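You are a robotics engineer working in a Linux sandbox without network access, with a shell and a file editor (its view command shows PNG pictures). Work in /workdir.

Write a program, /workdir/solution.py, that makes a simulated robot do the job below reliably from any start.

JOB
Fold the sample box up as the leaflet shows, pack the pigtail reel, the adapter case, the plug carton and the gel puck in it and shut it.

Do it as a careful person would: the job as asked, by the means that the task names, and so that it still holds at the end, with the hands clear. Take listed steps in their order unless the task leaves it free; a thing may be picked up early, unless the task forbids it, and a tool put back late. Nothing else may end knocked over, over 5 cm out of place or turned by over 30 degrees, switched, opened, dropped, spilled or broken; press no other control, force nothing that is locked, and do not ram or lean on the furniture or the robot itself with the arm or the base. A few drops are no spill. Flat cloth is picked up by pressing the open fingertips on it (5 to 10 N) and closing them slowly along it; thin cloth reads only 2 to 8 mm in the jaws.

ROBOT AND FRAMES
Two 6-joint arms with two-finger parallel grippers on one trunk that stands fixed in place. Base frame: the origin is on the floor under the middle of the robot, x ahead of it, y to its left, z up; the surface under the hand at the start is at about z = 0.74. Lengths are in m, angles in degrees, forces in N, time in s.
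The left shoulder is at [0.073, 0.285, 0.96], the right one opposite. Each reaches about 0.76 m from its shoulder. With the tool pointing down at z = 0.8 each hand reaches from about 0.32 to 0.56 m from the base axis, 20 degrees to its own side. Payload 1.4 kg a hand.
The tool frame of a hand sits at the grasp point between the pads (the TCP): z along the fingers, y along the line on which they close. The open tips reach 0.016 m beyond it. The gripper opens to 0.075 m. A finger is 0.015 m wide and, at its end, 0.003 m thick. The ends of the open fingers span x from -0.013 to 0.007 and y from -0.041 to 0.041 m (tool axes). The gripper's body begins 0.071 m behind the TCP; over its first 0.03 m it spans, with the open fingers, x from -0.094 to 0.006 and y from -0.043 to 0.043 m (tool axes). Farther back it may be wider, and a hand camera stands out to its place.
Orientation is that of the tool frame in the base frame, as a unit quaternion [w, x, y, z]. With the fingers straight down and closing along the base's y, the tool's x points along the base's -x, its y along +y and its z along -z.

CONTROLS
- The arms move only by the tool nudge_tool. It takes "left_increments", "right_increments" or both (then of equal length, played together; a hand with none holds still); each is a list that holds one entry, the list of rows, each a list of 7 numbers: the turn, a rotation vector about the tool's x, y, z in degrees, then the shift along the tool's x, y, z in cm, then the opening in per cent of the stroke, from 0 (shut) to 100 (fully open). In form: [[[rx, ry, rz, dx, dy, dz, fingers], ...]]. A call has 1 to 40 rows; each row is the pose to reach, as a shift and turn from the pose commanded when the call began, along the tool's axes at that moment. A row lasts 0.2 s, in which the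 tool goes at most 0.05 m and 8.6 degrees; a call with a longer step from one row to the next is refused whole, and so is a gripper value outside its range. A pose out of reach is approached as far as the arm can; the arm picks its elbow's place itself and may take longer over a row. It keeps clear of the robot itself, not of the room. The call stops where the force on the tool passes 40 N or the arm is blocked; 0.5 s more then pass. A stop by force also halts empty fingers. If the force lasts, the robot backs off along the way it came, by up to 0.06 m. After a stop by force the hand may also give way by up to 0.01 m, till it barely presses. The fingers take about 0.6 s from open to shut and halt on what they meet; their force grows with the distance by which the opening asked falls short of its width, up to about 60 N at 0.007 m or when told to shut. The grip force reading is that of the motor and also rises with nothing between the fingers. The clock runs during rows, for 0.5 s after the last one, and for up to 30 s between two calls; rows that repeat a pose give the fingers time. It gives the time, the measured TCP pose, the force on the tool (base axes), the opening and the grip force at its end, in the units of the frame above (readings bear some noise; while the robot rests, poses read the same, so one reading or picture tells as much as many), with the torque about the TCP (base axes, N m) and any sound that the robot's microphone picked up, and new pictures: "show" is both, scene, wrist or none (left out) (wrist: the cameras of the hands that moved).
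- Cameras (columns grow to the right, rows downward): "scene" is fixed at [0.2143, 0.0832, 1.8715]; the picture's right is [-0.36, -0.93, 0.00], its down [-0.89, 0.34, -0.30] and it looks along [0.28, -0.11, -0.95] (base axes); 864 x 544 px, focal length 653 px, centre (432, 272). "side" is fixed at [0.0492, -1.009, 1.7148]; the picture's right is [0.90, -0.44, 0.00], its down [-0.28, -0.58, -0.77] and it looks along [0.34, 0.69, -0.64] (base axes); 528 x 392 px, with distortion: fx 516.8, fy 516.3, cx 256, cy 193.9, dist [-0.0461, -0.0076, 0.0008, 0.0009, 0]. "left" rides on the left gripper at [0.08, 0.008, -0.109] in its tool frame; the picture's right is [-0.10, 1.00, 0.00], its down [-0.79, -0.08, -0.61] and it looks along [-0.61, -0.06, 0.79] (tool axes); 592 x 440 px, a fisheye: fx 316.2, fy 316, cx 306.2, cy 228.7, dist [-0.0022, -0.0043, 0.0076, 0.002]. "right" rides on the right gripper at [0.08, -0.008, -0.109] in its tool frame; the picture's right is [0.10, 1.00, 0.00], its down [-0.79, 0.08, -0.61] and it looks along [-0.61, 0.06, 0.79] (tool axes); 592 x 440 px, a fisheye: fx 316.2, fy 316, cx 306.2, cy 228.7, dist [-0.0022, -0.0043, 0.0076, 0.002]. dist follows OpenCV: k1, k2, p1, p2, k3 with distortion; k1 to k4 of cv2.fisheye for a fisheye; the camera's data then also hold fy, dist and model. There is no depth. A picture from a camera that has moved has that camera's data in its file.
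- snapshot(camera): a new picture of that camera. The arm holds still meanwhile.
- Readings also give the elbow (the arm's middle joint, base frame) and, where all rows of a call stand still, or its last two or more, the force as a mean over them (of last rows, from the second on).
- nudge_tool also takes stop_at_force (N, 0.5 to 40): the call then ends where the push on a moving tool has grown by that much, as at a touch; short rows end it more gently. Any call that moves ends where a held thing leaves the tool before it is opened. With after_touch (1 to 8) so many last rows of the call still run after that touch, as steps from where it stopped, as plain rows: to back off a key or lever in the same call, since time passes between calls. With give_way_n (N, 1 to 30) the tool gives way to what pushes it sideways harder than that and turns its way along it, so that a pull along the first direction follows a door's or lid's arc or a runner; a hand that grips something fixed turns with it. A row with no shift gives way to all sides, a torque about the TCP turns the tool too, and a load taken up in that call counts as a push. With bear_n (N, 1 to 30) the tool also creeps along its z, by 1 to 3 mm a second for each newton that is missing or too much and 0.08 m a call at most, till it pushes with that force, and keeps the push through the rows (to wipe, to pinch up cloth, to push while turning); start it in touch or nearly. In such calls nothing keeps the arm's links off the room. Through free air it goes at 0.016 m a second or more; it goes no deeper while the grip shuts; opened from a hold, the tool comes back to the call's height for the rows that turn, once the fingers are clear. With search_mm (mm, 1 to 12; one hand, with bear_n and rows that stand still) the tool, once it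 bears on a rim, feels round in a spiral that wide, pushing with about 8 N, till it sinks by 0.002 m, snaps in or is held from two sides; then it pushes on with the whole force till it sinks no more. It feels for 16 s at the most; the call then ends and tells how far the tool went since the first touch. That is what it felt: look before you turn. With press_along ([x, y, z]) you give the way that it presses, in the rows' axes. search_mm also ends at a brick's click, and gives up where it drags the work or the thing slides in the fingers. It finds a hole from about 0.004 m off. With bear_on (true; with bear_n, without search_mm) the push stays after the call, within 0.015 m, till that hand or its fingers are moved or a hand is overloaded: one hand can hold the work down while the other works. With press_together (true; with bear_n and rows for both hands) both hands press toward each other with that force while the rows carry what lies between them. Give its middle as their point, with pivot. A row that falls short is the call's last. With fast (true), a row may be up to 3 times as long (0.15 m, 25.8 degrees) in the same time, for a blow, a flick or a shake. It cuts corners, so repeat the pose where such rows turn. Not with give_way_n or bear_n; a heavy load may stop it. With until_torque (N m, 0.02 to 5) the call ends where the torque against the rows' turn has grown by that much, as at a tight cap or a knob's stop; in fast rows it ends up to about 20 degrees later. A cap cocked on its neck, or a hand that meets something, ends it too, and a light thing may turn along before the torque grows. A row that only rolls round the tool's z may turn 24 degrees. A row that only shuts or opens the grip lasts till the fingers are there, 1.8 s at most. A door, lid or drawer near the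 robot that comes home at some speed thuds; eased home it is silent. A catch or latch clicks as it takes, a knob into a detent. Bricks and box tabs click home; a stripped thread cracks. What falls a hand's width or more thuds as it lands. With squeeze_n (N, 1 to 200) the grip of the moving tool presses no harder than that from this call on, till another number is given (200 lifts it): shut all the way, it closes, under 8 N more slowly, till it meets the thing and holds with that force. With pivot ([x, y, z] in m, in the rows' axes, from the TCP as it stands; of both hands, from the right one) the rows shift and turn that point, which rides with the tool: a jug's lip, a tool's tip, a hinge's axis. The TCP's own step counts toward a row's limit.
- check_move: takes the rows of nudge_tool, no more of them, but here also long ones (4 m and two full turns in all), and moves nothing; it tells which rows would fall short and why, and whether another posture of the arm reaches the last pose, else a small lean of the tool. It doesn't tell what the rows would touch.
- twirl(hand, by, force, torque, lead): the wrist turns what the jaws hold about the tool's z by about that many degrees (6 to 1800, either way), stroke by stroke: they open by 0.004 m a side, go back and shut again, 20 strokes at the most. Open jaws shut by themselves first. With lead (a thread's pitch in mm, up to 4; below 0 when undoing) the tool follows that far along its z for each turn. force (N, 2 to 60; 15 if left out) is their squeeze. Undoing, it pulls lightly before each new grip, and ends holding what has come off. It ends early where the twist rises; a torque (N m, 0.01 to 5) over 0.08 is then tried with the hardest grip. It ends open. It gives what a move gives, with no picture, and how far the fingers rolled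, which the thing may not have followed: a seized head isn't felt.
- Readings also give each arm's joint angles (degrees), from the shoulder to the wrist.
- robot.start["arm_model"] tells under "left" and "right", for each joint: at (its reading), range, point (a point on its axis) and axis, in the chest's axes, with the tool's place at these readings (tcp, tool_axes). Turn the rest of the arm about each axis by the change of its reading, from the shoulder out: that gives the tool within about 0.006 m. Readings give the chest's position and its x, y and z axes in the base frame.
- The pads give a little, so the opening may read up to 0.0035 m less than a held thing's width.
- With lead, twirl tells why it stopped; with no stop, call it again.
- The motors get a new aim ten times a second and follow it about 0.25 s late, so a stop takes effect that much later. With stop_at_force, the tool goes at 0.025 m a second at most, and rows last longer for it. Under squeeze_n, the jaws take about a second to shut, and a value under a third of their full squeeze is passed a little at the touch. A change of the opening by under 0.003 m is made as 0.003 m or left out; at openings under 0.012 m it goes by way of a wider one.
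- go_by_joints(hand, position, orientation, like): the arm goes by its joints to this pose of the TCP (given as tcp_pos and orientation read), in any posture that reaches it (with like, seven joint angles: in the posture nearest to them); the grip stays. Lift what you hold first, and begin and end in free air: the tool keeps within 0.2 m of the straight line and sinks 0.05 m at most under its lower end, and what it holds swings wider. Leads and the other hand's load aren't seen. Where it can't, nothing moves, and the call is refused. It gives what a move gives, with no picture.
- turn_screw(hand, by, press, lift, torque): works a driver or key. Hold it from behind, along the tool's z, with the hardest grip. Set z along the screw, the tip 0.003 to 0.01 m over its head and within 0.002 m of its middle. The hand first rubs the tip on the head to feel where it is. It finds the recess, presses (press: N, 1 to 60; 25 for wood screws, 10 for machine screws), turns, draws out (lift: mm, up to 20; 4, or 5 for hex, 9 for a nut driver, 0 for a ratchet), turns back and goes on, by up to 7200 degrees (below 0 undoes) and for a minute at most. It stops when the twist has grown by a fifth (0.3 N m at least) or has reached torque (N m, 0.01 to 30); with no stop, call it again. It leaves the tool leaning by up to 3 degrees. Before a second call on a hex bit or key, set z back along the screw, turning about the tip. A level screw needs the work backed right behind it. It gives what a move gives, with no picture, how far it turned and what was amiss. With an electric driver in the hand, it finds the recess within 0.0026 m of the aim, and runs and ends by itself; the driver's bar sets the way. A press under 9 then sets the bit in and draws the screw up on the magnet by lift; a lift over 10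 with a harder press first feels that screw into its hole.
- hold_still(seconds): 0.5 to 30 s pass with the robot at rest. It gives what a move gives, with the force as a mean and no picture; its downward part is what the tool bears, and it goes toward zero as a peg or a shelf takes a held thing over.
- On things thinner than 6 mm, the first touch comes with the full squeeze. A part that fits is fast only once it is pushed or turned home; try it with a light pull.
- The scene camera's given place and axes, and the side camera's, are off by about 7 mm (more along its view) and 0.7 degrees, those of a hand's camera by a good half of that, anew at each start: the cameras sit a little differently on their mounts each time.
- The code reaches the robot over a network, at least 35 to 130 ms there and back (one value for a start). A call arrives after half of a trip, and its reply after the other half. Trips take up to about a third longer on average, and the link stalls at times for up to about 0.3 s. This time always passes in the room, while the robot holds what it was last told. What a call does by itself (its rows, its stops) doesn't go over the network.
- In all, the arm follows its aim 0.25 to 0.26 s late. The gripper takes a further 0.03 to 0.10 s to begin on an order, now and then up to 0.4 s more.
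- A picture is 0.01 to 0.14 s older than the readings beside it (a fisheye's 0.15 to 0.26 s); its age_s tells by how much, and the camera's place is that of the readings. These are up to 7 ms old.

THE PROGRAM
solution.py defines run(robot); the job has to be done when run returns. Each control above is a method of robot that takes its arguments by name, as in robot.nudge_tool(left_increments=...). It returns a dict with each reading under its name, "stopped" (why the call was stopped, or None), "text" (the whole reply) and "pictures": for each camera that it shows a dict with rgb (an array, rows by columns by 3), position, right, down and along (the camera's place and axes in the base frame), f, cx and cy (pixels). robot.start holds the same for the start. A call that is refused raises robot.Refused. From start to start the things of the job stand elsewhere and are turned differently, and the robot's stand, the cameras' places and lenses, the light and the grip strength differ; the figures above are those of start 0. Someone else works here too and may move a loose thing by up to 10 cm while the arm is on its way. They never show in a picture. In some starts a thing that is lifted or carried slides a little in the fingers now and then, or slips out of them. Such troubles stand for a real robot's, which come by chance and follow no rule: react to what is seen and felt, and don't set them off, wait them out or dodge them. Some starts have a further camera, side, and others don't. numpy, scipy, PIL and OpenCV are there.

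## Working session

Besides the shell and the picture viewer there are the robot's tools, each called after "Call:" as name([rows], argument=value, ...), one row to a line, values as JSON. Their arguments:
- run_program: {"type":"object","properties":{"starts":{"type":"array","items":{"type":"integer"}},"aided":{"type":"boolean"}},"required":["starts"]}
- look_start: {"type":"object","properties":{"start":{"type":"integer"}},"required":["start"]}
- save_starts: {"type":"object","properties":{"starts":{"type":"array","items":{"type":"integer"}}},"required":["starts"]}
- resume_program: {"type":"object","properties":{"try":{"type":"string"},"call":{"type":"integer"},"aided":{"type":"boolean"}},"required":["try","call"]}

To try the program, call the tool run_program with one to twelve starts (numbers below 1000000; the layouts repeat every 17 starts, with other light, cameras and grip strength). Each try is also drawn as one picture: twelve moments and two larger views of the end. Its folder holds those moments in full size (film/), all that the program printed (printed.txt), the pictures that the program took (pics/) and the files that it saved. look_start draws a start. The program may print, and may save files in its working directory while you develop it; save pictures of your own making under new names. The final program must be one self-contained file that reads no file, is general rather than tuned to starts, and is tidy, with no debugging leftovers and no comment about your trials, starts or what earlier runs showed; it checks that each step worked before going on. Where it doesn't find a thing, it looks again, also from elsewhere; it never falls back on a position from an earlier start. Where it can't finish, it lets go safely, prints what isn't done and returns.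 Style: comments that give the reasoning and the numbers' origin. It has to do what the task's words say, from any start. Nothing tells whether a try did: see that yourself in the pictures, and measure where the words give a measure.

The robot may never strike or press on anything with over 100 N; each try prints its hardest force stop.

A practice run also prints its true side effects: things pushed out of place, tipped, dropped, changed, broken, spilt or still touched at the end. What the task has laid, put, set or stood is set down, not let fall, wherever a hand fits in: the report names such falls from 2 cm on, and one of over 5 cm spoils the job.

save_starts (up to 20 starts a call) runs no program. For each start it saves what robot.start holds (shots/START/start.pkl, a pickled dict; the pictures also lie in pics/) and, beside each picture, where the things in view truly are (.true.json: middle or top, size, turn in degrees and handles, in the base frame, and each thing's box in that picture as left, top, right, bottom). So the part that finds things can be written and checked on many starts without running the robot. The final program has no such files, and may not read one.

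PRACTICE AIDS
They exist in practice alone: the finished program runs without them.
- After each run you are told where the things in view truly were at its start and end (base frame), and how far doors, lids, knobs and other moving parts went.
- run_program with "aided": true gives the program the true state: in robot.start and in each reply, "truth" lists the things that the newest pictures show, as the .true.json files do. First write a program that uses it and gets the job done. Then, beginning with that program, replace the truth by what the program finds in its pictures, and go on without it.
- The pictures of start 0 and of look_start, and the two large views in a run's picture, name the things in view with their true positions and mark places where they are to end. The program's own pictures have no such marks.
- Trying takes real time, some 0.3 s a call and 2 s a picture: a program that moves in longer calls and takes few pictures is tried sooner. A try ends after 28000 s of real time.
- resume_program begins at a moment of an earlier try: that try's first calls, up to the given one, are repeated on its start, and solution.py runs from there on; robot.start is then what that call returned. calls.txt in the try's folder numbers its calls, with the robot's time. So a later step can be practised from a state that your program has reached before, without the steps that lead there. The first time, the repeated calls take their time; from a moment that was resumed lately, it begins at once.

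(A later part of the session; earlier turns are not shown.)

```bash
cd /workdir && cat src/f_main.py; cat va.py; cat dev/h.py | head -120
```

```text
# ---------------------------------------------------------------- the job

def clear_table(rig):
    pics = survey(rig, known=False)
    mat = find_mat(pics, [rig.estimate.camera(pic) for pic in pics])
    spot(rig, rig.items)
    for _ in range(12):
        in_the_way = [item for item in rig.items if not is_aside(item)]
        if not in_the_way:
            break
        try:
            set_aside(rig, max(in_the_way, key=lambda item: abs(item.pose[1, 3])), mat)
        except Trouble as trouble:
            print(f"While clearing the table: {trouble}.")
            let_go(rig)
            spot(rig, rig.items)
    else:
        raise Trouble("the items can't be moved out of the way")


def lay_out(rig):
    pic = survey(rig)[0]
    rig.stand = KDTree(find_stand(pic, rig.estimate.camera(pic)))
    goal = rig.lid_away = max((between(*LID_AWAY, t) for t in np.linspace(0, 1, 6)), key=lambda B: stand_gap(rig, [B]))
    until(rig, "laying the blank straight", lambda: slide_blank(rig, goal), lambda: is_at(rig, goal), tries=10)


def sides_up(rig):
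    for hand in ("right", "left"):
        side, ear = ("side", SIDE_OF[hand]), ("ear", SIDE_OF[hand], 1)
        until(rig, "folding a side up", lambda: fold_side(rig, hand), lambda: rig.angle(side) > 60,
              each(side, 0, 100), each(ear, 0, 60))


def ears_in(rig):
    for hand in HANDS:
        ears = [("ear", SIDE_OF[hand], end) for end in (-1, 1)]
        until(rig, "folding the ears in", lambda: fold_ears(rig, hand), lambda: min(map(rig.angle, ears)) > 70,
              each(("side", SIDE_OF[hand]), 60, 105), *[each(ear, -40, 110) for ear in ears])


def front_up(rig):
    until(rig, "folding the front wall up", lambda: raise_front(rig), lambda: rig.angle("front") > 38,
          each("front", 0, 80))


def front_curled(rig):
    bent = [{"front": front, "top": top} for front in range(15, 71, 5) for top in range(0, 81, 10)]
    until(rig, "creasing the front wall's top", lambda: curl_front(rig),
          lambda: rig.angle("top") + rig.angle("inner") > 35, bent)


def front_rolled(rig):
    """The two creases at the wall's top lie so close together that only their sum shows from afar."""
    summed = [{"front": front, "top": min(bend, 55), "inner": max(0, bend - 55)}
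              for front in range(30, 91, 6) for bend in range(10, 181, 15)]
    shared = [{"top": top, "inner": inner} for top in range(10, 71, 10) for inner in range(0, 91, 10)]
    for _ in range(4):
        front_curled(rig)
        try:
            roll_front(rig)
            survey(rig)
            return
        except Trouble as trouble:
            print(f"While rolling the front wall over: {trouble}.")
            let_go(rig)
            survey(rig, summed, shared)
    raise Trouble("rolling the front wall over hasn't worked")


# The lid's crease may have yielded along with the back wall's.
BACK_AND_LID = [{"back": back, "lid": lid} for back in range(0, 46, 5) for lid in (0, 10, 20, 30)]


def back_up(rig):
    until(rig, "folding the back wall up", lambda: raise_back(rig), lambda: rig.angle("back") > 22, BACK_AND_LID)


def edges_in(rig):
    until(rig, "folding the wings and the flap in", lambda: fold_lid_edges(rig),
          lambda: wing_done(rig, -1) and wing_done(rig, 1) and flap_done(rig),
          BACK_AND_LID, each(("wing", -1), 0, 110), each(("wing", 1), 0, 110), each("flap", 0, 80))


def pack_items(rig):
    for _ in range(16):
        loose = [item for item in rig.items if item.packed is None]
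        if not loose:
            check_packed(rig, survey(rig))
            if all(item.packed is not None for item in rig.items):
                return
            continue
        try:
            if not is_at(rig, PACKING):
                place_box(rig, PACKING)
            pack(rig, loose[0])
        except Trouble as trouble:
            print(f"While packing: {trouble}.")
            let_go(rig)
            survey(rig)
            spot(rig, loose)
            for item in loose:
                judge(rig, item)
                if item.lifted:  # it has slipped, and is to be set down properly even if it fell into the box
                    item.packed, item.lifted = None, False
    raise Trouble("packing hasn't worked")


def lid_shut(rig):
    ajar = [{"back": back, "lid": lid, "flap": 60} for back in range(30, 91, 10) for lid in range(0, 81, 10)]
    tucked = [{"back": 86, "lid": lid, "flap": 88} for lid in range(82, 95, 2)]
    until(rig, "shutting the lid", lambda: shut_lid(rig), lambda: rise(rig) < 5, ajar + tucked, tries=6)


STEPS = (("the table cleared", clear_table), ("the blank laid out", lay_out), ("the sides up", sides_up),
         ("the ears in", ears_in), ("the front wall up", front_up), ("its top creased", front_curled),
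         ("the front wall rolled over", front_rolled), ("the back wall up", back_up),
         ("the wings and the flap in", edges_in), ("the items packed", pack_items), ("the lid shut", lid_shut))


def run(robot):
    rig = Rig(robot)
    for k, (_, step) in enumerate(STEPS):
        try:
            step(rig)
        except Trouble as trouble:
            let_go(rig)
            stand_back(rig)
            print(f"Giving up: {trouble}. Not done: {', '.join(name for name, _ in STEPS[k:])}.")
            return
    print("The box is folded, packed and shut.")
exec(open('L.py').read())
n=int(sys.argv[1]) if sys.argv[1].isdigit() else sys.argv[1]; ks=[int(k) for k in sys.argv[2:]]
show([agree_img(k,n) for k in ks],3 if len(ks)!=4 else 2,0.8)


# ---- development harness
import os, pickle, traceback
np.set_printoptions(precision=3, suppress=True, linewidth=220)
_LOG = open("log.txt", "a")
def log(*a): _LOG.write(" ".join(str(x) for x in a) + "\n"); _LOG.flush()
NAMES = {"left front ear": ("ear", -1, -1), "left back ear": ("ear", -1, 1), "right front ear": ("ear", 1, -1), "right back ear": ("ear", 1, 1), "left side": ("side", -1), "right side": ("side", 1), "front wall": "front", "wall top": "top", "inner wall": "inner", "back wall": "back", "lid": "lid", "lid flap": "flap", "left lid wing": ("wing", -1), "right lid wing": ("wing", 1)}
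def short(n): return n if isinstance(n, str) else n[0][0].upper() + "".join("+" if s > 0 else "-" for s in n[1:])
PEEK = True
_print = print
def print(*a): log('>>>>>', *a); _print(*a)
def blobs(hand, q):
    S, E, F, W, N, T = links(hand, q); out = N[:, 0] * -1
    caps = [(E, F, .035), (F, W, .03), (W, W + .06 * out, .036), (W, apply(T, [-.044, 0, -.1]), .035),
            (apply(T, [-.07, .03, -.088]), apply(T, [-.018, .03, -.088]), .024), (apply(T, [-.07, -.03, -.088]), apply(T, [-.018, -.03, -.088]), .024),
            (apply(T, [0, 0, -.13]), apply(T, [.085, 0, -.112]), .016), (apply(T, [-.03, 0, -.06]), apply(T, [0, 0, 0]), .014)]
    return np.array([[*(a + (b - a) * t), r] for a, b, r in caps for t in np.linspace(0, 1, 6)])
def clearance(ql, qr):
    a, b = blobs("left", ql), blobs("right", qr)
    d = np.linalg.norm(a[:, None, :3] - b[None, :, :3], axis=2) - a[:, None, 3] - b[None, :, 3]
    i, j = np.unravel_index(d.argmin(), d.shape)
    return d.min() * 1000, "fnmhrrcg"[i // 6] + "fnmhrrcg"[j // 6]
_row = Arm.row
def row(self, q, *a):
    self.trace = getattr(self, "trace", []) + [q]; return _row(self, q, *a)
Arm.row = row
class DevRig(Rig):
    def move(self, legs, *a, **k):
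        first = {h: arm.true_joints() for h, arm in self.arms.items()}
        for arm in self.arms.values(): arm.trace = []
        try: super().move(legs, *a, **k)
        finally:
            tr = {h: [first[h]] + arm.trace for h, arm in self.arms.items()}; n = max(map(len, tr.values()))
            if np.linalg.norm(tool_at("left", tr["left"][-1])[:3, 3] - tool_at("right", tr["right"][-1])[:3, 3]) < .35 or n > 10:
                c = min(clearance(*[tr[h][min(i, len(tr[h]) - 1)] for h in HANDS]) for i in range(n - 1, -1, -2))
                if c[0] < 35: log(f"[{self.n}] near {c[0]:.0f}{c[1]}", traceback.extract_stack()[-3].name, traceback.extract_stack()[-2].name)
    n = 0; clicks = 0; true = None; tbox = None; shots = None
    def call(self, control, **a):
        r = super().call(control, **a); self.n += 1
        if self.true is None: self.true = {}
        for t in r.get("truth", []):
            if "now" in t: self.true[NAMES[t["name"][11:]]] = t["now"]
            elif t["name"] == "sample box": self.tbox = t
            elif "centre" in t: self.true[t["name"]] = t
        extra = [l for l in r["text"].split("\n") if l and not l.startswith(("left_", "right_", "time", "chest", "left joints", "right joints", "taken", "stops so far"))]
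        if extra or r.get("stopped"): log(f"[{self.n}] !!", r.get("stopped"), [e[:200] for e in extra])
        return r
    def fresh(self, n, v):
        self.last = getattr(self, "last", {}); old = self.last.get(n, (0, 0)); self.last[n] = v
        return old != v
    def state(self):
        A = self.estimate.angles(); B = self.estimate.box(); t = self.tbox; s = ""
        if t: s = f"box {t['centre'][0]:.3f} {t['centre'][1]:.3f} {(t['centre'][2]-.741)*1000:.0f} y{t['yaw']:.0f} t{t['tilt']} e{np.round((apply(B,[0,0,.001])-t['centre'])*1000).astype(int)}{wrap(yaw_of(B)-t['yaw']):.0f} "
        else: s = f"box {B[:3,3]} {yaw_of(B):.0f} "
        return s + " ".join(f"{short(n)}={self.true.get(n, np.nan):.0f}/{A[n]:.0f}" for n in A if self.fresh(n, (round(self.true.get(n, 0) / 3), round(A[n] / 3))))
    def hand_state(self, h):
        a = self.arms[h]; B = inv(self.estimate.box()); T = B @ a.pose()
        return f"{h[0]} tip{np.round(apply(T,TIP)*1000).astype(int)} miss{np.round((apply(T,TIP)-apply(B@a.aimed_pose(),TIP))*1000).astype(int)}{np.round(turn_of(T@inv(B@a.aimed_pose()))).astype(int)} g{a.gap_read*1000:.1f}/{self.reply[h+'_finger_force']:.0f} F{np.round(B[:3,:3]@self.reply[h+'_contact_force']).astype(int)}"
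    def picture(self, camera, settle=True):
        p = super().picture(camera, settle)
        pickle.dump((p, self.estimate.__dict__, self.true, self.tbox), open(f"p{self.n:03d}.pkl", "wb"))
        return p
    def look(self, camera, *d):
        p = super().look(camera, *d)
        log(f"[{self.n}] look {camera} {'%d/%d' % self.estimate.agreement(p)}", self.hand_state(camera) if camera in HANDS else "", self.state())
        return p
    def note(self, msg, *hands, pics=(), item=None):
        if self.tbox and hands and PEEK: self.picture(hands[0], False)
        extra = ["%d/%d" % self.estimate.agreement(p) for p in pics]
        if item is not None or "put down" in msg or "moved" in msg:
            item = item or next(i for i in self.items if i.name in msg); t = self.true.get(item.name)
            if t: extra += [t["centre"], t["yaw"], t["tilt"], "err", np.round((item.pose[:2, 3] - t["centre"][:2]) * 1000)]
        log(f"[{self.n}] {msg}:", *extra, *[self.hand_state(h) for h in hands], self.state())
    def mark(self, name):
        self.call("hold_still", seconds=.5)
        st = {k: v for k, v in self.__dict__.items() if k not in ("robot", "arms", "estimate", "items")}; st["_items"] = [{k: v for k, v in i.__dict__.items() if k not in ("colour", "looks")} for i in self.items]
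        pickle.dump((st, self.estimate.__dict__, {h: {k: v for k, v in a.__dict__.items() if k != "estimate"} for h, a in self.arms.items()}), open(f"ck_{name}.pkl", "wb"))
        log(f"=== mark {name} call {self.n} t={self.reply['time']:.0f}")
def stages(robot, fs):
    if robot.start["time"] > 1:
        d, name = open("/workdir/resume.txt").read().split()
        st, e, arms = pickle.load(open(f"/workdir/runs/{d}/ck_{name}.pkl", "rb"))
        rig = DevRig.__new__(DevRig); rig.__dict__.update(st); rig.robot = robot; rig.estimate = Estimate(); rig.estimate.__dict__.update(e); rig.arms = {}; rig.last = {}; rig.robot = robot; rig.items = make_items(); rig.rests = st.get("rests", {})
        for i, d in zip(rig.items, st["_items"]): i.__dict__.update({k: d[k] for k in ("pose", "packed")})
        for h in HANDS:
            a = rig.arms[h] = Arm.__new__(Arm); a.lag = LAG; a.adrift = False; a.load = np.zeros(6); a.__dict__.update(arms[h]); a.estimate = rig.estimate; a.push = np.r_[a.push, 0, 0, 0][:6]
        fs = fs[[n for n, _ in fs].index(name) + 1:]
    else: rig = DevRig(robot)
    try:
        for n, f in fs: f(rig); rig.mark(n)
    except Exception:
        log(traceback.format_exc()[-900:])
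def use_truth(rig):
    t = rig.tbox; rig.estimate.put_box(on_table(*t["centre"][:2], t["yaw"]), 4, 1.5)
    for n in Estimate.CREASE: rig.estimate.expect(n, rig.true.get(n, 0), 2 if abs(rig.true.get(n, 0)) > 2 else .3)
def moments(rig, hand, creases):
    t = rig.tbox; B = on_table(*t["centre"][:2], t["yaw"]); F = frames(rig.true_angles()); r = rig.reply
    f, m, p = -np.array(r[hand + "_contact_force"]), -np.array(r[hand + "_wrist_torque"]), rig.arms[hand].pose()[:3, 3]
    return " ".join(f"M{short(c)}={((m + np.cross(p - apply(B @ F[c], PANELS[c][1]), f)) @ ((B @ F[c])[:3, :3] @ PANELS[c][2])):.2f}" for c in creases)
DevRig.true_angles = lambda self: {n: self.true.get(n, 0) for n in Estimate.CREASE}

STAGES = [(f.__name__, f) for _, f in STEPS]
def run(robot): stages(robot, STAGES)
```

```bash
cd /workdir && cat src/b_vision.py
```

```text
# ---------------------------------------------------------------- cameras

def camera_pose(pic):
    return pose(np.c_[pic["right"], pic["down"], pic["along"]], pic["position"])


def project(pic, P):
    """Pixels of points given in the camera's frame."""
    x, y, z = P[..., 0], P[..., 1], P[..., 2]
    if pic.get("model") == "fisheye":
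        r = np.hypot(x, y) + 1e-12
        t = np.arctan2(r, z)
        scale = t * np.polyval([*pic["dist"][::-1], 1], t * t) / r
        a, b = x * scale, y * scale
    else:
        a, b = x / np.maximum(z, 1e-6), y / np.maximum(z, 1e-6)
        if "dist" in pic:
            k1, k2, p1, p2, k3 = pic["dist"]
            r2 = a * a + b * b
            scale = np.polyval([k3, k2, k1, 1], r2)
            a, b = (a * scale + 2 * p1 * a * b + p2 * (r2 + 2 * a * a),
                    b * scale + p1 * (r2 + 2 * b * b) + 2 * p2 * a * b)
    return np.stack([pic["f"] * a + pic["cx"], pic.get("fy", pic["f"]) * b + pic["cy"]], -1)


def sample(image, pixels, outside=0):
    """Image values between pixels; the first pixel's middle is at (0.5, 0.5)."""
    q = np.clip(pixels - 0.5, -9, 9999).astype(np.float32)
    return cv2.remap(image, q[..., 0], q[..., 1], cv2.INTER_LINEAR, borderValue=[outside] * 3)


def colours(pic):
    """Log red/green, log blue/green and log brightness, each less the mat's.

    Measuring against the teal mat takes out every camera's own cast and exposure."""
    if "colours" not in pic:
        log = np.log(pic["rgb"].astype(np.float32) + 12)
        c = np.dstack([log[..., 0] - log[..., 1], log[..., 2] - log[..., 1], log.mean(2)])
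        mat = np.array([-0.36, 0.01, 4.95], np.float32)
        for reach in (0.16, 0.07):
            near = (abs(c[..., 0] - mat[0]) < reach) & (abs(c[..., 1] - mat[1]) < 0.7 * reach)
            if near.sum() > 500:
                mat = np.median(c[near], 0)
        pic["colours"] = c - mat
    return pic["colours"]


def evidence(pic):
    """1 where the picture shows brown card, -1 where it shows the mat, 0 where it shows anything else.

    The black fingers reflect brown light too, but are darker than card in the shade."""
    if "evidence" not in pic:
        a, b, light = np.moveaxis(colours(pic), -1, 0)
        card = (a > 0.42) & (a < 0.75) & (b < -0.14) & (b > -0.5) & (light > -0.65)
        pic["evidence"] = np.float32(card) - (np.hypot(a, b) < 0.12)
    return pic["evidence"]


def nudged(T, x):
    """A pose changed by three turns (degrees) and three shifts (mm) along its own axes."""
    return T @ pose(turn(x[:3]), x[3:6] / 1000)


def solve(residual, x, spread, scales, weight=1.0):
    """One robust Gauss-Newton step, with a prior of the given spread about zero."""
    r = residual(x)
    J = np.array([(residual(x + 0.01 * e) - r) / 0.01 for e in np.eye(len(x))]).T
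    prior, step = 1 / np.asarray(spread, float) ** 2, np.zeros(len(x))
    for scale in scales:
        w = weight / (1 + ((r + J @ step) / scale) ** 2) / max(1.0, scale) ** 2
        step = -np.linalg.solve(J.T @ (J * w[:, None]) + np.diag(prior), J.T @ (w * r) + prior * x)
    return x + step


def steepest(profile, s):
    """Where each row of values rises most, between the positions s."""
    g = np.maximum(np.diff(profile, axis=1), 0) ** 2
    return (g * (s[..., 1:] + s[..., :-1]) / 2).sum(1) / (g.sum(1) + 1e-9)


def fit_mount(pic, M, gap):
    """The hand camera's true pose in the tool frame, from its given pose M and the fingers' outline.

    The mounts are some 4 mm off, more than the card is thick. The outline (mm) runs up a finger's
    back, over its 2.75 mm end and down the flared side of its pad."""
    points, along = [], []
    for s in (-1, 1):
        corners = np.array([[6, 6.3, -4.7], [6, 2.75, 15.3], [6, 0, 15.3], [-5, 0, 15.3], [-22, 0, -4.7]])
        corners = (corners / 1000 + gap / 2 * Y) * [1, s, 1]
        stops = np.linspace(0.05, 0.85, 9), np.linspace(0.4, 0.6, 5), (0.3, 0.5, 0.7), np.linspace(0.15, 0.9, 7)
        for a, b, ts in zip(corners, corners[1:], stops):
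            points += [a + (b - a) * t for t in ts]
            along += [s * unit(b - a)] * len(ts)
    points, half = np.array(points), len(points) // 2
    uv = project(pic, apply(inv(M), points))
    t = project(pic, apply(inv(M), points + 0.001 * np.array(along))) - uv
    normal = np.c_[-t[:, 1], t[:, 0]] / np.linalg.norm(t, axis=1)[:, None]
    grey = cv2.GaussianBlur(pic["rgb"].astype(np.float32).sum(2), (0, 0), 0.7)
    log = np.log(grey + 30)
    shifts = np.mgrid[-24:25, -24:25].reshape(2, -1).T[:, None]
    score = np.clip(sample(log, uv + shifts + 2 * normal) - sample(log, uv + shifts - 2 * normal), -0.5, 0.5)
    uv[:half] += shifts[score[:, :half].sum(1).argmax()]
    uv[half:] += shifts[score[:, half:].sum(1).argmax()]
    s = np.arange(-3.5, 3.51, 0.5)
    profile = sample(grey, uv[:, None] + normal[:, None] * s[:, None])
    seen, clear = uv + normal * steepest(profile, s)[:, None], profile[:, -1] > 1.3 * profile[:, 0]

    def residual(x):
        return ((project(pic, apply(inv(nudged(M, x)), points)) - seen) * normal).sum(1)

    x = np.zeros(6)
    for scale in (20, 3, 1, 0.5, 0.4):
        x = solve(residual, x, [0.3] * 3 + [3] * 3, [scale], 4.0 * clear)
    return nudged(M, x)


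# ---------------------------------------------------------------- the box
# Box frame: on the table under the base's middle, x along the long side, y towards the lid.
# The panels' outlines (mm) were measured in pictures of the flat blank.

CARD = 0.003


def make_panels():
    """name: (parent, a point on its crease, the crease's axis, outline in the flat blank)."""
    def mirrored(outline):
        return [(-x, y) for x, y in outline][::-1]

    def whole(half):
        return half + mirrored(half)

    P = {"base": ("", (0, 0), (0, 0), whole([(91.5, -76.5), (91.5, 76.5)]))}
    P["front"] = ("base", (0, -76.5), (-1, 0), whole([(93, -121.7), (93, -76.5)]))
    P["top"] = ("front", (0, -121.7), (-1, 0), whole([(88.6, -128.4), (88.6, -121.7)]))
    P["inner"] = ("top", (0, -128.4), (-1, 0), whole(
        [(33, -171.2), (34.5, -174.1), (66.1, -174.1), (67.6, -171.2), (85.8, -171.2), (88.6, -128.4)]))
    P["back"] = ("base", (0, 76.5), (1, 0), whole([(91.4, 76.5), (91.4, 121.3)]))
    P["lid"] = ("back", (0, 121.3), (1, 0), whole([(87, 121.3), (87, 264.5)]))
    P["flap"] = ("lid", (0, 264.5), (1, 0), whole([(82.5, 264.5), (70.2, 301.3)]))
    for s, flip in ((1, list), (-1, mirrored)):
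        P["side", s] = ("base", (91.5 * s, 0), (0, -s), flip(
            [(91.5, -73.2), (136.5, -73.2), (136.5, 73.2), (91.5, 73.2)]))
        P["ear", s, -1] = (("side", s), (0, -73.2), (-1, 0), flip(
            [(94.9, -131.7), (124.6, -131.7), (134.6, -111.9), (134.6, -73.2), (94.9, -73.2)]))
        P["ear", s, 1] = (("side", s), (0, 73.2), (1, 0), flip(
            [(94.9, 73.2), (134.6, 73.2), (134.6, 105.5), (124.5, 125.7), (94.9, 125.7)]))
        P["wing", s] = ("lid", (87 * s, 0), (0, -s), flip(
            [(87, 127.2), (100, 132.8), (112, 146.4), (123.9, 168.4), (123.9, 243.5), (87, 258.2)]))
    slot = [(32.2, -72.1), (32.2, -67.5), (68.7, -67.5), (68.7, -72.1)]
    return ({name: (parent, np.array([*pivot, 1.5]) / 1000, np.array([*axis, 0.0]), np.array(outline) / 1000)
             for name, (parent, pivot, axis, outline) in P.items()},
            [np.array(slot) / 1000, np.array(mirrored(slot)) / 1000])


PANELS, SLOTS = make_panels()


def frames(angles):
    """Where each panel has gone from its place in the flat blank, at these crease angles."""
    F = {"": np.eye(4)}
    for name, (parent, pivot, axis, _) in PANELS.items():
        F[name] = F[parent] @ about(pivot, axis * angles.get(name, 0.0))
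    del F[""]
    return F


def inside(outline, p):
    a, b = outline[None], np.roll(outline, -1, 0)[None]
    x, y = p[:, None, 0], p[:, None, 1]
    crosses = (a[..., 1] > y) != (b[..., 1] > y)
    crosses &= x < a[..., 0] + (y - a[..., 1]) * (b[..., 0] - a[..., 0]) / (b[..., 1] - a[..., 1] + 1e-15)
    return crosses.sum(1) % 2 == 1


def rim_points(step=0.005):
    """Points round every panel and slot: the panel's number, the point and the way out of the card."""
    rows = []
    for k, outline in [(k, p[3]) for k, p in enumerate(PANELS.values())] + [(0, slot) for slot in SLOTS]:
        for a, b in zip(outline, np.roll(outline, -1, 0)):
            n, t = round(np.linalg.norm(b - a) / step), unit(b - a)
            rows += [(k, *(a + (b - a) * (i + 0.5) / n), CARD / 2, t[1], -t[0], 0) for i in range(n)]
    rows = np.array(rows)
    return rows[:, 0].astype(int), rows[:, 1:4], rows[:, 4:]


RIM = rim_points()
# The outlines with their edges cut in four, since a fisheye bends them.
OUTLINES = {name: np.array([(*(a + (b - a) * i / 4), CARD / 2) for a, b in zip(p[3], np.roll(p[3], -1, 0))
                            for i in range(4)]) for name, p in PANELS.items()}


def placed(F, panel, P):
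    M = np.array(list(F.values()))[panel]
    return np.einsum("nij,nj->ni", M[:, :3, :3], P) + M[:, :3, 3]


def first_hit(F, eye, rays):
    """The multiple of each ray at which it first meets the card (inf: never)."""
    nearest = np.full(len(rays), np.inf)
    for name, T in F.items():
        o, d = apply(inv(T), eye), rays @ T[:3, :3]
        for face in (0, CARD):
            t = (face - o[2]) / np.where(abs(d[:, 2]) < 1e-9, 1e-9, d[:, 2])
            p = o[:2] + t[:, None] * d[:, :2]
            hit = (t > 0) & (t < nearest) & inside(PANELS[name][3], p)
            if name == "base":
                hit &= ~inside(SLOTS[0], p) & ~inside(SLOTS[1], p)
            nearest[hit] = t[hit]
    return nearest


def silhouette(pic, C, angles):
    """The rim points that a camera at C (box frame) sees against the mat, with pixels, normals and distances."""
    panel, P, out = RIM
    F, eye, Ci = frames(angles), C[:3, 3], inv(C)
    R = np.array(list(F.values()))[panel, :3, :3]
    out, up = np.einsum("nij,nj->ni", R, out), R[:, :, 2]
    along, view = np.cross(up, out), placed(F, panel, P) - eye
    distance = np.linalg.norm(view, axis=1)
    # Of a cut edge that faces the camera the far corner makes the outline, else the near one.
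    corner = np.sign((up * view).sum(1)) * np.where((out * view).sum(1) < 0, 1, -1)
    P = P + np.outer(corner * CARD / 2, UP)
    points = placed(F, panel, P)
    beside = np.cross(view, along)
    beside *= (np.sign((beside * out).sum(1)) / (np.linalg.norm(beside, axis=1) + 1e-9))[:, None]
    uv = project(pic, apply(Ci, points))
    t = project(pic, apply(Ci, points + 0.001 * along)) - uv
    normal = np.c_[t[:, 1], -t[:, 0]] / (np.linalg.norm(t, axis=1)[:, None] + 1e-9)
    normal *= np.sign(((project(pic, apply(Ci, points + 0.001 * beside)) - uv) * normal).sum(1))[:, None]
    size = np.array(pic["rgb"].shape[1::-1])
    k = np.flatnonzero((uv > 4).all(1) & (uv < size - 4).all(1) & (apply(Ci, points)[:, 2] > 0.01))
    past = points[k] + beside[k] * np.maximum(0.0022, 2.5 * distance[k] / pic["f"])[:, None]
    k = k[np.isinf(first_hit(F, eye, past - eye))]
    return panel[k], P[k], uv[k], normal[k], distance[k]


def card_edges(pic, uv, normal, reach):
    """How far along each normal brown card gives way to teal mat, and where it does so at all."""
    rgb = pic["rgb"].astype(np.float32)
    s = np.arange(-reach.max() - 4, reach.max() + 4.01, 0.5)
    line = sample(rgb, uv[:, None] + normal[:, None] * s[:, None])
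    warm = line[..., 0] - line[..., 2]
    tone, i = warm / (line.sum(2) + 30), np.arange(8, len(s) - 8)
    card = np.max([tone[:, i - k] for k in (4, 6, 8)], 0) > 0.09
    mat = np.min([tone[:, i + k] for k in (3, 5, 7)], 0) < -0.05
    drop = tone[:, i - 3] - tone[:, i + 3] + tone[:, i - 1] - tone[:, i + 1]
    far = abs(s[i]) / reach[:, None]
    score = np.where(card & mat & (far <= 1), drop * (1 - 0.5 * far**2), 0)
    window = i[score.argmax(1)][:, None] + np.arange(-6, 7)
    return steepest(-np.take_along_axis(warm, window, 1), s[window]), score.max(1) > 0.12


def drawn(pic, C, angles):
    """1 at the pixels that the box covers for a camera at C (box frame)."""
    mask, Ci = np.zeros(pic["rgb"].shape[:2], np.uint8), inv(C)
    for name, F in frames(angles).items():
        uv = np.clip(project(pic, apply(Ci @ F, OUTLINES[name])) - 0.5, -3000, 3000)
        cv2.fillPoly(mask, [np.int32(8 * uv)], 1, shift=3)
    return mask


class Estimate:
    """A Kalman filter over all that the pictures tell, in degrees and mm.

    A joint stands some degrees off its reading: by a fixed offset, and by a play that changes
    as it moves. The scene camera's mount, the box's pose and its creases make up the rest."""

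    FIXED = {"left": np.arange(0, 6), "right": np.arange(6, 12)}
    PLAY = {"left": np.arange(12, 18), "right": np.arange(18, 24)}
    SCENE, BOX = np.arange(24, 30), np.arange(30, 36)
    CREASE = {name: 35 + k for k, name in enumerate(PANELS) if k}
    PLAY_SPREAD = 0.4

    def __init__(self):
        self.x, self.origin = np.zeros(50), np.eye(4)
        self.P = np.diag(np.r_[[1.5, 1.5, 2, 2.5, 2, 2] * 2, [self.PLAY_SPREAD] * 12,
                               0.5, 0.5, 0.5, 5, 5, 10, [1] * 6, [0.1] * 14] ** 2)

    def offsets(self, hand, x=None):
        x = self.x if x is None else x
        return x[self.FIXED[hand]] + x[self.PLAY[hand]]

    def box(self, x=None):
        return nudged(self.origin, (self.x if x is None else x)[self.BOX])

    def angles(self, x=None):
        return {name: (self.x if x is None else x)[k] for name, k in self.CREASE.items()}

    def rim(self):
        return apply(self.box(), placed(frames(self.angles()), *RIM[:2]))

    def camera(self, pic, x=None):
        if "hand" in pic:
            return tool_at(pic["hand"], pic["joints"] + self.offsets(pic["hand"], x)) @ pic["mount"]
        return nudged(camera_pose(pic), (self.x if x is None else x)[self.SCENE])

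    def reset(self, k, value, spread):
        self.x[k], self.P[k], self.P[:, k] = value, 0, 0
        self.P[k, k] = np.square(spread)

    def expect(self, crease, angle, spread):
        self.reset(self.CREASE[crease], angle, spread)

    def put_box(self, T, mm, degrees, lying=True):
        self.origin = on_table(*T[:2, 3], yaw_of(T)) if lying else T
        self.reset(self.BOX, 0, [0.25, 0.25, degrees, mm, mm, 0.4] if lying else [degrees] * 3 + [mm] * 3)

    def box_touched(self, mm=2.0, degrees=1.0):
        self.P[self.BOX, self.BOX] += np.square([0, 0, degrees, mm, mm, 0])

    def arm_moved(self, hand, travel):
        """The play is taken to be a new one after the joints have turned by some 20 degrees."""
        k, keep = self.PLAY[hand], np.exp(-0.2 - travel / 20)
        self.x[k] *= keep
        self.P[k] *= keep
        self.P[:, k] *= keep
        self.P[k, k] += (1 - keep**2) * self.PLAY_SPREAD**2

    def view(self, pic, x=None):
        return inv(self.box(x)) @ self.camera(pic, x)

    def reconsider(self, pics, options):
        """Takes the option for some creases' angles with which the box covers the most card and the least mat.

        A change must be worth two pixels a degree, so that a crease which isn't in view stays as expected."""
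        now, views = self.angles(), [self.view(pic) for pic in pics]

        def score(option):
            change = sum(abs(angle - now[crease]) for crease, angle in option.items())
            covers = [evidence(pic)[drawn(pic, C, {**now, **option}) > 0].sum() for pic, C in zip(pics, views)]
            return sum(covers) - 2 * change

        for crease, angle in max([{crease: now[crease] for crease in options[0]}, *options], key=score).items():
            self.expect(crease, angle, 4)

    def agreement(self, pic, slack=0.004):
        """How many points of the box's outline have card within and mat beyond, and how many contradict it."""
        _, _, uv, normal, distance = silhouette(pic, self.view(pic), self.angles())
        if not len(uv):
            return 0, 0
        step = normal * np.maximum(3, slack * pic["f"] / distance)[:, None]
        within, beyond = sample(evidence(pic), np.array([uv - step, uv + step]))
        clear = sample(drawn(pic, self.view(pic), self.angles()), (uv + step)[None])[0] == 0
        return np.sum((within > 0) & (beyond < 0)), np.sum((within < 0) | clear & (beyond > 0))

    def explains(self, pic, slack=0.004):
        right, wrong = self.agreement(pic, slack)
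        return wrong < 0.4 * right + 8

    def update(self, pic):
        """Fits the card's outline in a picture, unless too little of it is found."""
        def pixels(x):
            return project(pic, apply(inv(self.view(pic, x)), placed(frames(self.angles(x)), panel, P)))

        used = np.r_[np.r_[self.FIXED[pic["hand"]], self.PLAY[pic["hand"]]] if "hand" in pic else self.SCENE, 30:50]
        x, prior = self.x, np.linalg.inv(self.P)
        for widest in (48, 32, 20, 12, 6, 3, 3):
            panel, P, uv, normal, distance = silhouette(pic, self.view(pic, x), self.angles(x))
            if len(uv) < 10:
                return
            J = np.zeros((len(uv), len(x)))
            for k in used:
                J[:, k] = ((pixels(x + 0.01 * (np.arange(len(x)) == k)) - uv) * normal).sum(1) / 0.01
            reach = np.clip(3 * np.sqrt((J @ self.P * J).sum(1)), 3, widest)
            offset, found = card_edges(pic, uv, normal, reach)
            # Half a pixel and 0.3 mm of model error; neighbours share theirs, so six points count as one.
            noise, step = np.hypot(0.5, 0.0003 * pic["f"] / distance), np.zeros(len(x))
            for t in np.linspace(1, 0, 5):
                scale = np.maximum(noise, reach / 8 * 4**t)
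                weight = found / (1 + ((offset - J @ step) / scale) ** 2) / scale**2 / 6
                information = J.T @ (J * weight[:, None]) + prior
                step = np.linalg.solve(information, J.T @ (weight * offset) + prior @ (self.x - x))
            x = x + step
        if np.sum(found & (abs(offset - J @ step) < 2 * noise)) >= max(15, 0.5 * found.sum()):
            self.x, self.P = x, np.linalg.inv(information)


# ---------------------------------------------------------------- finding things on the table

CELL = 0.002
GRID = np.stack(np.meshgrid(np.arange(0.05, 0.9, CELL), np.arange(-0.66, 0.66, CELL), indexing="ij"), -1)


def table_pixels(pic, camera, height):
    """The picture's pixel for each cell of the level plane at this height over the table."""
    P = apply(inv(camera), np.dstack([GRID, np.full(GRID.shape[:2], TABLE + height)]))
    uv = project(pic, P)
    uv[P[..., 2] < 0.3 * np.linalg.norm(P, axis=2)] = -9
    return uv


def large_patches(mask, area):
    """The places of the cells that belong to patches of at least this area."""
    _, labels, stats, _ = cv2.connectedComponentsWithStats(mask)
    return GRID[np.isin(labels, 1 + np.flatnonzero(stats[1:, cv2.CC_STAT_AREA] * CELL**2 > area))]


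def find_mat(pics, cameras):
    """The mat's outline, as far as these pictures show it."""
    seen = np.any([sample(evidence(pic), table_pixels(pic, camera, 0)) < 0 for pic, camera in zip(pics, cameras)], 0)
    return cv2.convexHull(np.float32(large_patches(cv2.erode(np.uint8(seen), np.ones((3, 3), np.uint8)), 0.01)))


def find_stand(pic, camera):
    """The places beyond the work that the leaflet's white stand covers in the picture from above."""
    a, b, light = np.moveaxis(sample(colours(pic), table_pixels(pic, camera, 0)), -1, 0)
    white = (a > 0.15) & (a < 0.5) & (abs(b) < 0.2) & (light > -0.3) & (GRID[..., 0] > 0.53)
    return large_patches(cv2.morphologyEx(np.uint8(white), cv2.MORPH_OPEN, np.ones((4, 4), np.uint8)), 0.004)


def find_box(pic, camera, angles, near=None):
    """The box's rough pose from a picture that shows most of it, or None. The box may be known to be near a pose."""
    seen = np.pad(sample(evidence(pic), table_pixels(pic, camera, 0))[::2, ::2], 80)
    middle = np.array([0.42, 0, TABLE]) if near is None else near[:3, 3]
    far = np.maximum(0, np.linalg.norm(GRID[::2, ::2] - middle[:2], axis=2) - 0.15) * (near is not None)
    eye, best = camera[:3, 3] - middle, (0.35, None)
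    for yaw in np.arange(-180, 180, 4) if near is None else yaw_of(near) + np.arange(-60, 61, 4):
        stamp = np.zeros((161, 161), np.float32)
        for name, F in frames(angles).items():
            P = apply(pose(turn(yaw * UP)) @ F, OUTLINES[name])
            P = eye + (P - eye) * eye[2] / np.maximum(eye[2] - P[:, 2:], 0.01)
            cv2.fillPoly(stamp, [np.int32(P[:, 1::-1] / (2 * CELL) + 80.5)], 1)
        share = cv2.matchTemplate(seen, stamp, cv2.TM_CCORR) / (stamp.sum() + 1)
        _, score, _, (j, i) = cv2.minMaxLoc(share - 4 * far)
        if score > best[0]:
            best = (score, on_table(*GRID[2 * i, 2 * j], yaw))
    return best[1]


# Bounds on log red/green, log blue/green and log brightness, each less the mat's, as read off pictures.
YELLOW = (0.2, -9, -9), (0.48, -0.42, 9)
DARK = (0.25, -0.12, -9), (0.46, 0.12, -0.3)
GREEN = (-9, -9, -9), (-0.12, -0.2, 9)
BLUE = (-9, 0.25, -9), (0.22, 9, 9)
ORANGE = (0.76, -9, -9), (9, -0.3, 9)


class Item:
    """A thing to pack: its size (no width: round), and the colours that it may show, with the area of each."""

    def __init__(self, name, length, width, height, *looks):
        self.name, self.width, self.height = name, width or length, height
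        self.round, self.looks = not width, looks
        ring = ([(cos(a), sin(a)) for a in range(0, 360, 10)] if self.round else [(1, 1), (-1, 1), (-1, -1), (1, -1)])
        self.corners = np.array([(x * length / 2, y * self.width / 2, z) for x, y in ring for z in (0, height)])
        self.pose = None  # where it was last seen or put
        self.packed = None  # its pose in the box, once it is in there
        self.lifted = False  # picked up, and not yet set down


def make_items():
    """In the order of packing, with sizes measured in pictures. Face down, the reel shows only its dark flange."""
    return [Item("pigtail reel", 0.054, 0, 0.020, (YELLOW, 10e-4), (DARK, 15e-4)),
            Item("adapter case", 0.068, 0.046, 0.020, (GREEN, 15e-4)),
            Item("plug carton", 0.080, 0.036, 0.019, (BLUE, 13e-4)),
            Item("gel puck", 0.042, 0, 0.018, (ORANGE, 9e-4))]


def item_outline(pic, item, P):
    """Points on the outline of an item at P in the camera's frame, their pixels and outward normals."""
    hull = cv2.convexHull(project(pic, apply(P, item.corners)).astype(np.float32), returnPoints=False)[:, 0]
    points, along = [], []
    for a, b in zip(item.corners[hull], item.corners[np.roll(hull, -1)]):
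        n = max(1, round(np.linalg.norm(b - a) / 0.005))
        points += [a + (b - a) * (i + 0.5) / n for i in range(n)]
        along += [unit(b - a)] * n
    points = np.array(points)
    uv = project(pic, apply(P, points))
    t = project(pic, apply(P, points + 0.001 * np.array(along))) - uv
    normal = np.c_[t[:, 1], -t[:, 0]] / (np.linalg.norm(t, axis=1)[:, None] + 1e-9)
    return points, uv, normal * np.sign(((uv - uv.mean(0)) * normal).sum(1))[:, None]


def fit_item(pic, camera, item, T):
    """Refines an item's pose from its outline against mat or card; gives it with the share of outline that fits."""
    c, card = cv2.GaussianBlur(colours(pic), (0, 0), 0.7)[..., :2], evidence(pic) > 0
    grounds = [np.zeros(2)] + [np.median(c[card], 0)] * int(card.sum() > 3000)
    contrast = np.float32(np.min([np.linalg.norm(c - ground, axis=2) for ground in grounds], 0))
    Ci, x = inv(camera), np.zeros(6)
    # Seen from close by, its size tells the item's height better than the arm's joints do.
    tilt, height = (2, 8) if "hand" in pic else (0.3, 1)
    spread = [tilt, tilt, 0.01 if item.round else 25, 20, 20, height]
    pixels_per_mm = pic["f"] / np.linalg.norm(T[:3, 3] - camera[:3, 3]) / 1000
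    for reach in np.maximum(np.array([14, 9, 5, 3, 2]) * pixels_per_mm, 2.5):
        points, uv, normal = item_outline(pic, item, Ci @ nudged(T, x))
        s = np.arange(-reach - 3, reach + 3.01, 0.5)
        line, i = sample(contrast, uv[:, None] + normal[:, None] * s[:, None], 9), np.arange(6, len(s) - 6)
        edge = (line[:, i - 4] > 0.2) & (line[:, i + 6] < 0.11)
        fall = np.minimum(line[:, i - 2], 0.32) - line[:, i + 2]
        score = np.where(edge, fall * (1 - 0.5 * (s[i] / reach) ** 2), 0)
        window, found = i[score.argmax(1)][:, None] + np.arange(-6, 4), score.max(1) > 0.04
        seen = uv + normal * steepest(-np.take_along_axis(line, window, 1), s[window])[:, None]

        def residual(x):
            return ((project(pic, apply(Ci @ nudged(T, x), points)) - seen) * normal).sum(1)

        x = solve(residual, x, spread, np.geomspace(reach / 2, max(0.8, reach / 6), 3), found)
    return nudged(T, x), np.mean(found & (abs(residual(x)) < max(2.0, 1.5 * pixels_per_mm)))


def patches(pic, camera, height, colour, area):
    """The cells of each patch of a colour, on the level plane at this height, that has about this area."""
    seen = sample(colours(pic), table_pixels(pic, camera, height))
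    mask = cv2.morphologyEx(cv2.inRange(seen, *colour), cv2.MORPH_CLOSE, np.ones((7, 7), np.uint8))
    count, labels, stats, _ = cv2.connectedComponentsWithStats(mask)
    return [GRID[labels == k] for k in range(1, count) if 0.2 < stats[k, cv2.CC_STAT_AREA] * CELL**2 / area < 3.5]


def find_item(pic, camera, item):
    """Looks for an item lying anywhere in the picture; its pose, or None where less than 45 % of its outline fits."""
    for look in item.looks:
        fits = []
        for cells in patches(pic, camera, item.height, *look):
            long = np.linalg.eigh(np.cov(cells.T))[1][:, 1]
            yaws = np.degrees(np.arctan2(long[1], long[0])) + np.array([0] if item.round else [0, 60, -60])
            fits += [fit_item(pic, camera, item, on_table(*cells.mean(0), yaw)) for yaw in yaws]
        T, share = max(fits, key=lambda fit: fit[1], default=(None, 0))
        if share > 0.45:
            return T
    return None
```

```bash
cd /workdir && cat L.py; ls runs/086_start116/pics/*.png | sed 's/.*\///' | awk -F_ '$1>690' | tr '\n' ' '; cat runs/086_start116/pics/917_scene.json; cat runs/086_start116/pics/919_left.json
```

```text
import glob,sys,pickle,json,time
for f in sorted(glob.glob('/workdir/src/[a-f]_*.py')): exec(open(f).read())
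from PIL import Image
np.set_printoptions(precision=3, suppress=True, linewidth=200)
def rdir(n=None): return sorted(glob.glob('/workdir/runs/*'))[-1] if n is None else glob.glob(f'/workdir/runs/{n:03d}_*')[0] if isinstance(n,int) else '/workdir/runs/'+n
def load(n=None): return pickle.load(open(rdir(n)+'/log.pkl','rb'))
def shot(k,n=None):
    p,e,true,tbox=pickle.load(open(rdir(n)+f'/p{k:03d}.pkl','rb'));E=Estimate();E.__dict__.update(e);return p,E,true,tbox
def show(ims,cols=3,scale=1,out='/workdir/pics/m.png'):
    ims=[cv2.resize(i,None,fx=scale,fy=scale,interpolation=cv2.INTER_AREA) for i in ims]
    h=max(i.shape[0] for i in ims);w=max(i.shape[1] for i in ims);W=np.zeros((h*((len(ims)+cols-1)//cols),w*cols,3),np.uint8)
    for j,i in enumerate(ims): W[j//cols*h:j//cols*h+i.shape[0],j%cols*w:j%cols*w+i.shape[1]]=i
    Image.fromarray(W).save(out)
def truth(s):
    T={}
    for f in glob.glob(f'/workdir/shots/{s}/pics/*.true.json'):
        for t in json.load(open(f))['things']: T[t['name']]=t
    return T
def start(s): return pickle.load(open(f'/workdir/shots/{s}/start.pkl','rb'))
def overlay(p,E,scale=1):
    im=cv2.resize(p['rgb'],None,fx=scale,fy=scale,interpolation=cv2.INTER_CUBIC);panel,P,uv,n,d=silhouette(p,inv(E.box())@E.camera(p),E.angles())[:5]
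    for u in uv: cv2.circle(im,(int(u[0]*scale),int(u[1]*scale)),0 if scale==1 else 1,(255,0,0),-1)
    return im
def agree_img(k,n=None,upd=True):
    p,E,true,tbox=shot(k,n)
    if upd: E.update(p)
    _, _, uv, normal, distance = silhouette(p, E.view(p), E.angles())
    step = normal * np.maximum(3, 0.004 * p["f"] / distance)[:, None]
    within, beyond = sample(evidence(p), np.array([uv - step, uv + step]))
    im=p['rgb'].copy()
    for u,w,b in zip(uv,within,beyond):
        cv2.circle(im,(int(u[0]),int(u[1])),2,(255,0,0) if w<0 else (255,0,255) if b>0 else (0,255,0) if w>0 and b<0 else (255,255,0),-1)
    return im
692_scene.png 694_left.png 695_right.png 696_scene.png 698_left.png 700_right.png 703_left.png 706_left.png 711_left.png 717_right.png 720_right.png 726_right.png 732_left.png 735_left.png 740_left.png 743_left.png 746_left.png 752_right.png 756_right.png 764_scene.png 766_left.png 767_right.png 768_scene.png 771_right.png 774_right.png 778_right.png 781_right.png 785_scene.png 787_left.png 788_right.png 791_right.png 794_right.png 797_right.png 801_right.png 804_right.png 807_right.png 814_scene.png 816_left.png 817_right.png 821_left.png 824_left.png 827_left.png 830_left.png 835_left.png 838_left.png 841_left.png 847_scene.png 849_left.png 850_right.png 854_left.png 857_left.png 860_left.png 863_left.png 866_left.png 870_left.png 873_left.png 876_left.png 882_scene.png 884_left.png 885_right.png 889_left.png 892_left.png 895_left.png 898_left.png 901_left.png 905_left.png 908_left.png 911_left.png 917_scene.png 919_left.png 920_right.png 923_right.png 926_right.png 930_right.png {"position": [0.4115, 0.0395, 1.8452], "right": [0.9198, -0.3924, 0.0], "down": [-0.3905, -0.9153, -0.0989], "along": [0.0388, 0.091, -0.9951], "f": 455.8, "cx": 432.0, "cy":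 272.0, "age_s": 0.016}{"position": [0.2396, 0.3772, 1.0158], "right": [0.4222, 0.9059, 0.0324], "down": [0.4888, -0.2575, 0.8335], "along": [0.7634, -0.336, -0.5515], "f": 316.2, "cx": 306.2, "cy": 228.7, "fy": 316.0, "dist": [-0.0022, -0.0043, 0.0076, 0.002], "model": "fisheye", "age_s": 0.208}
```

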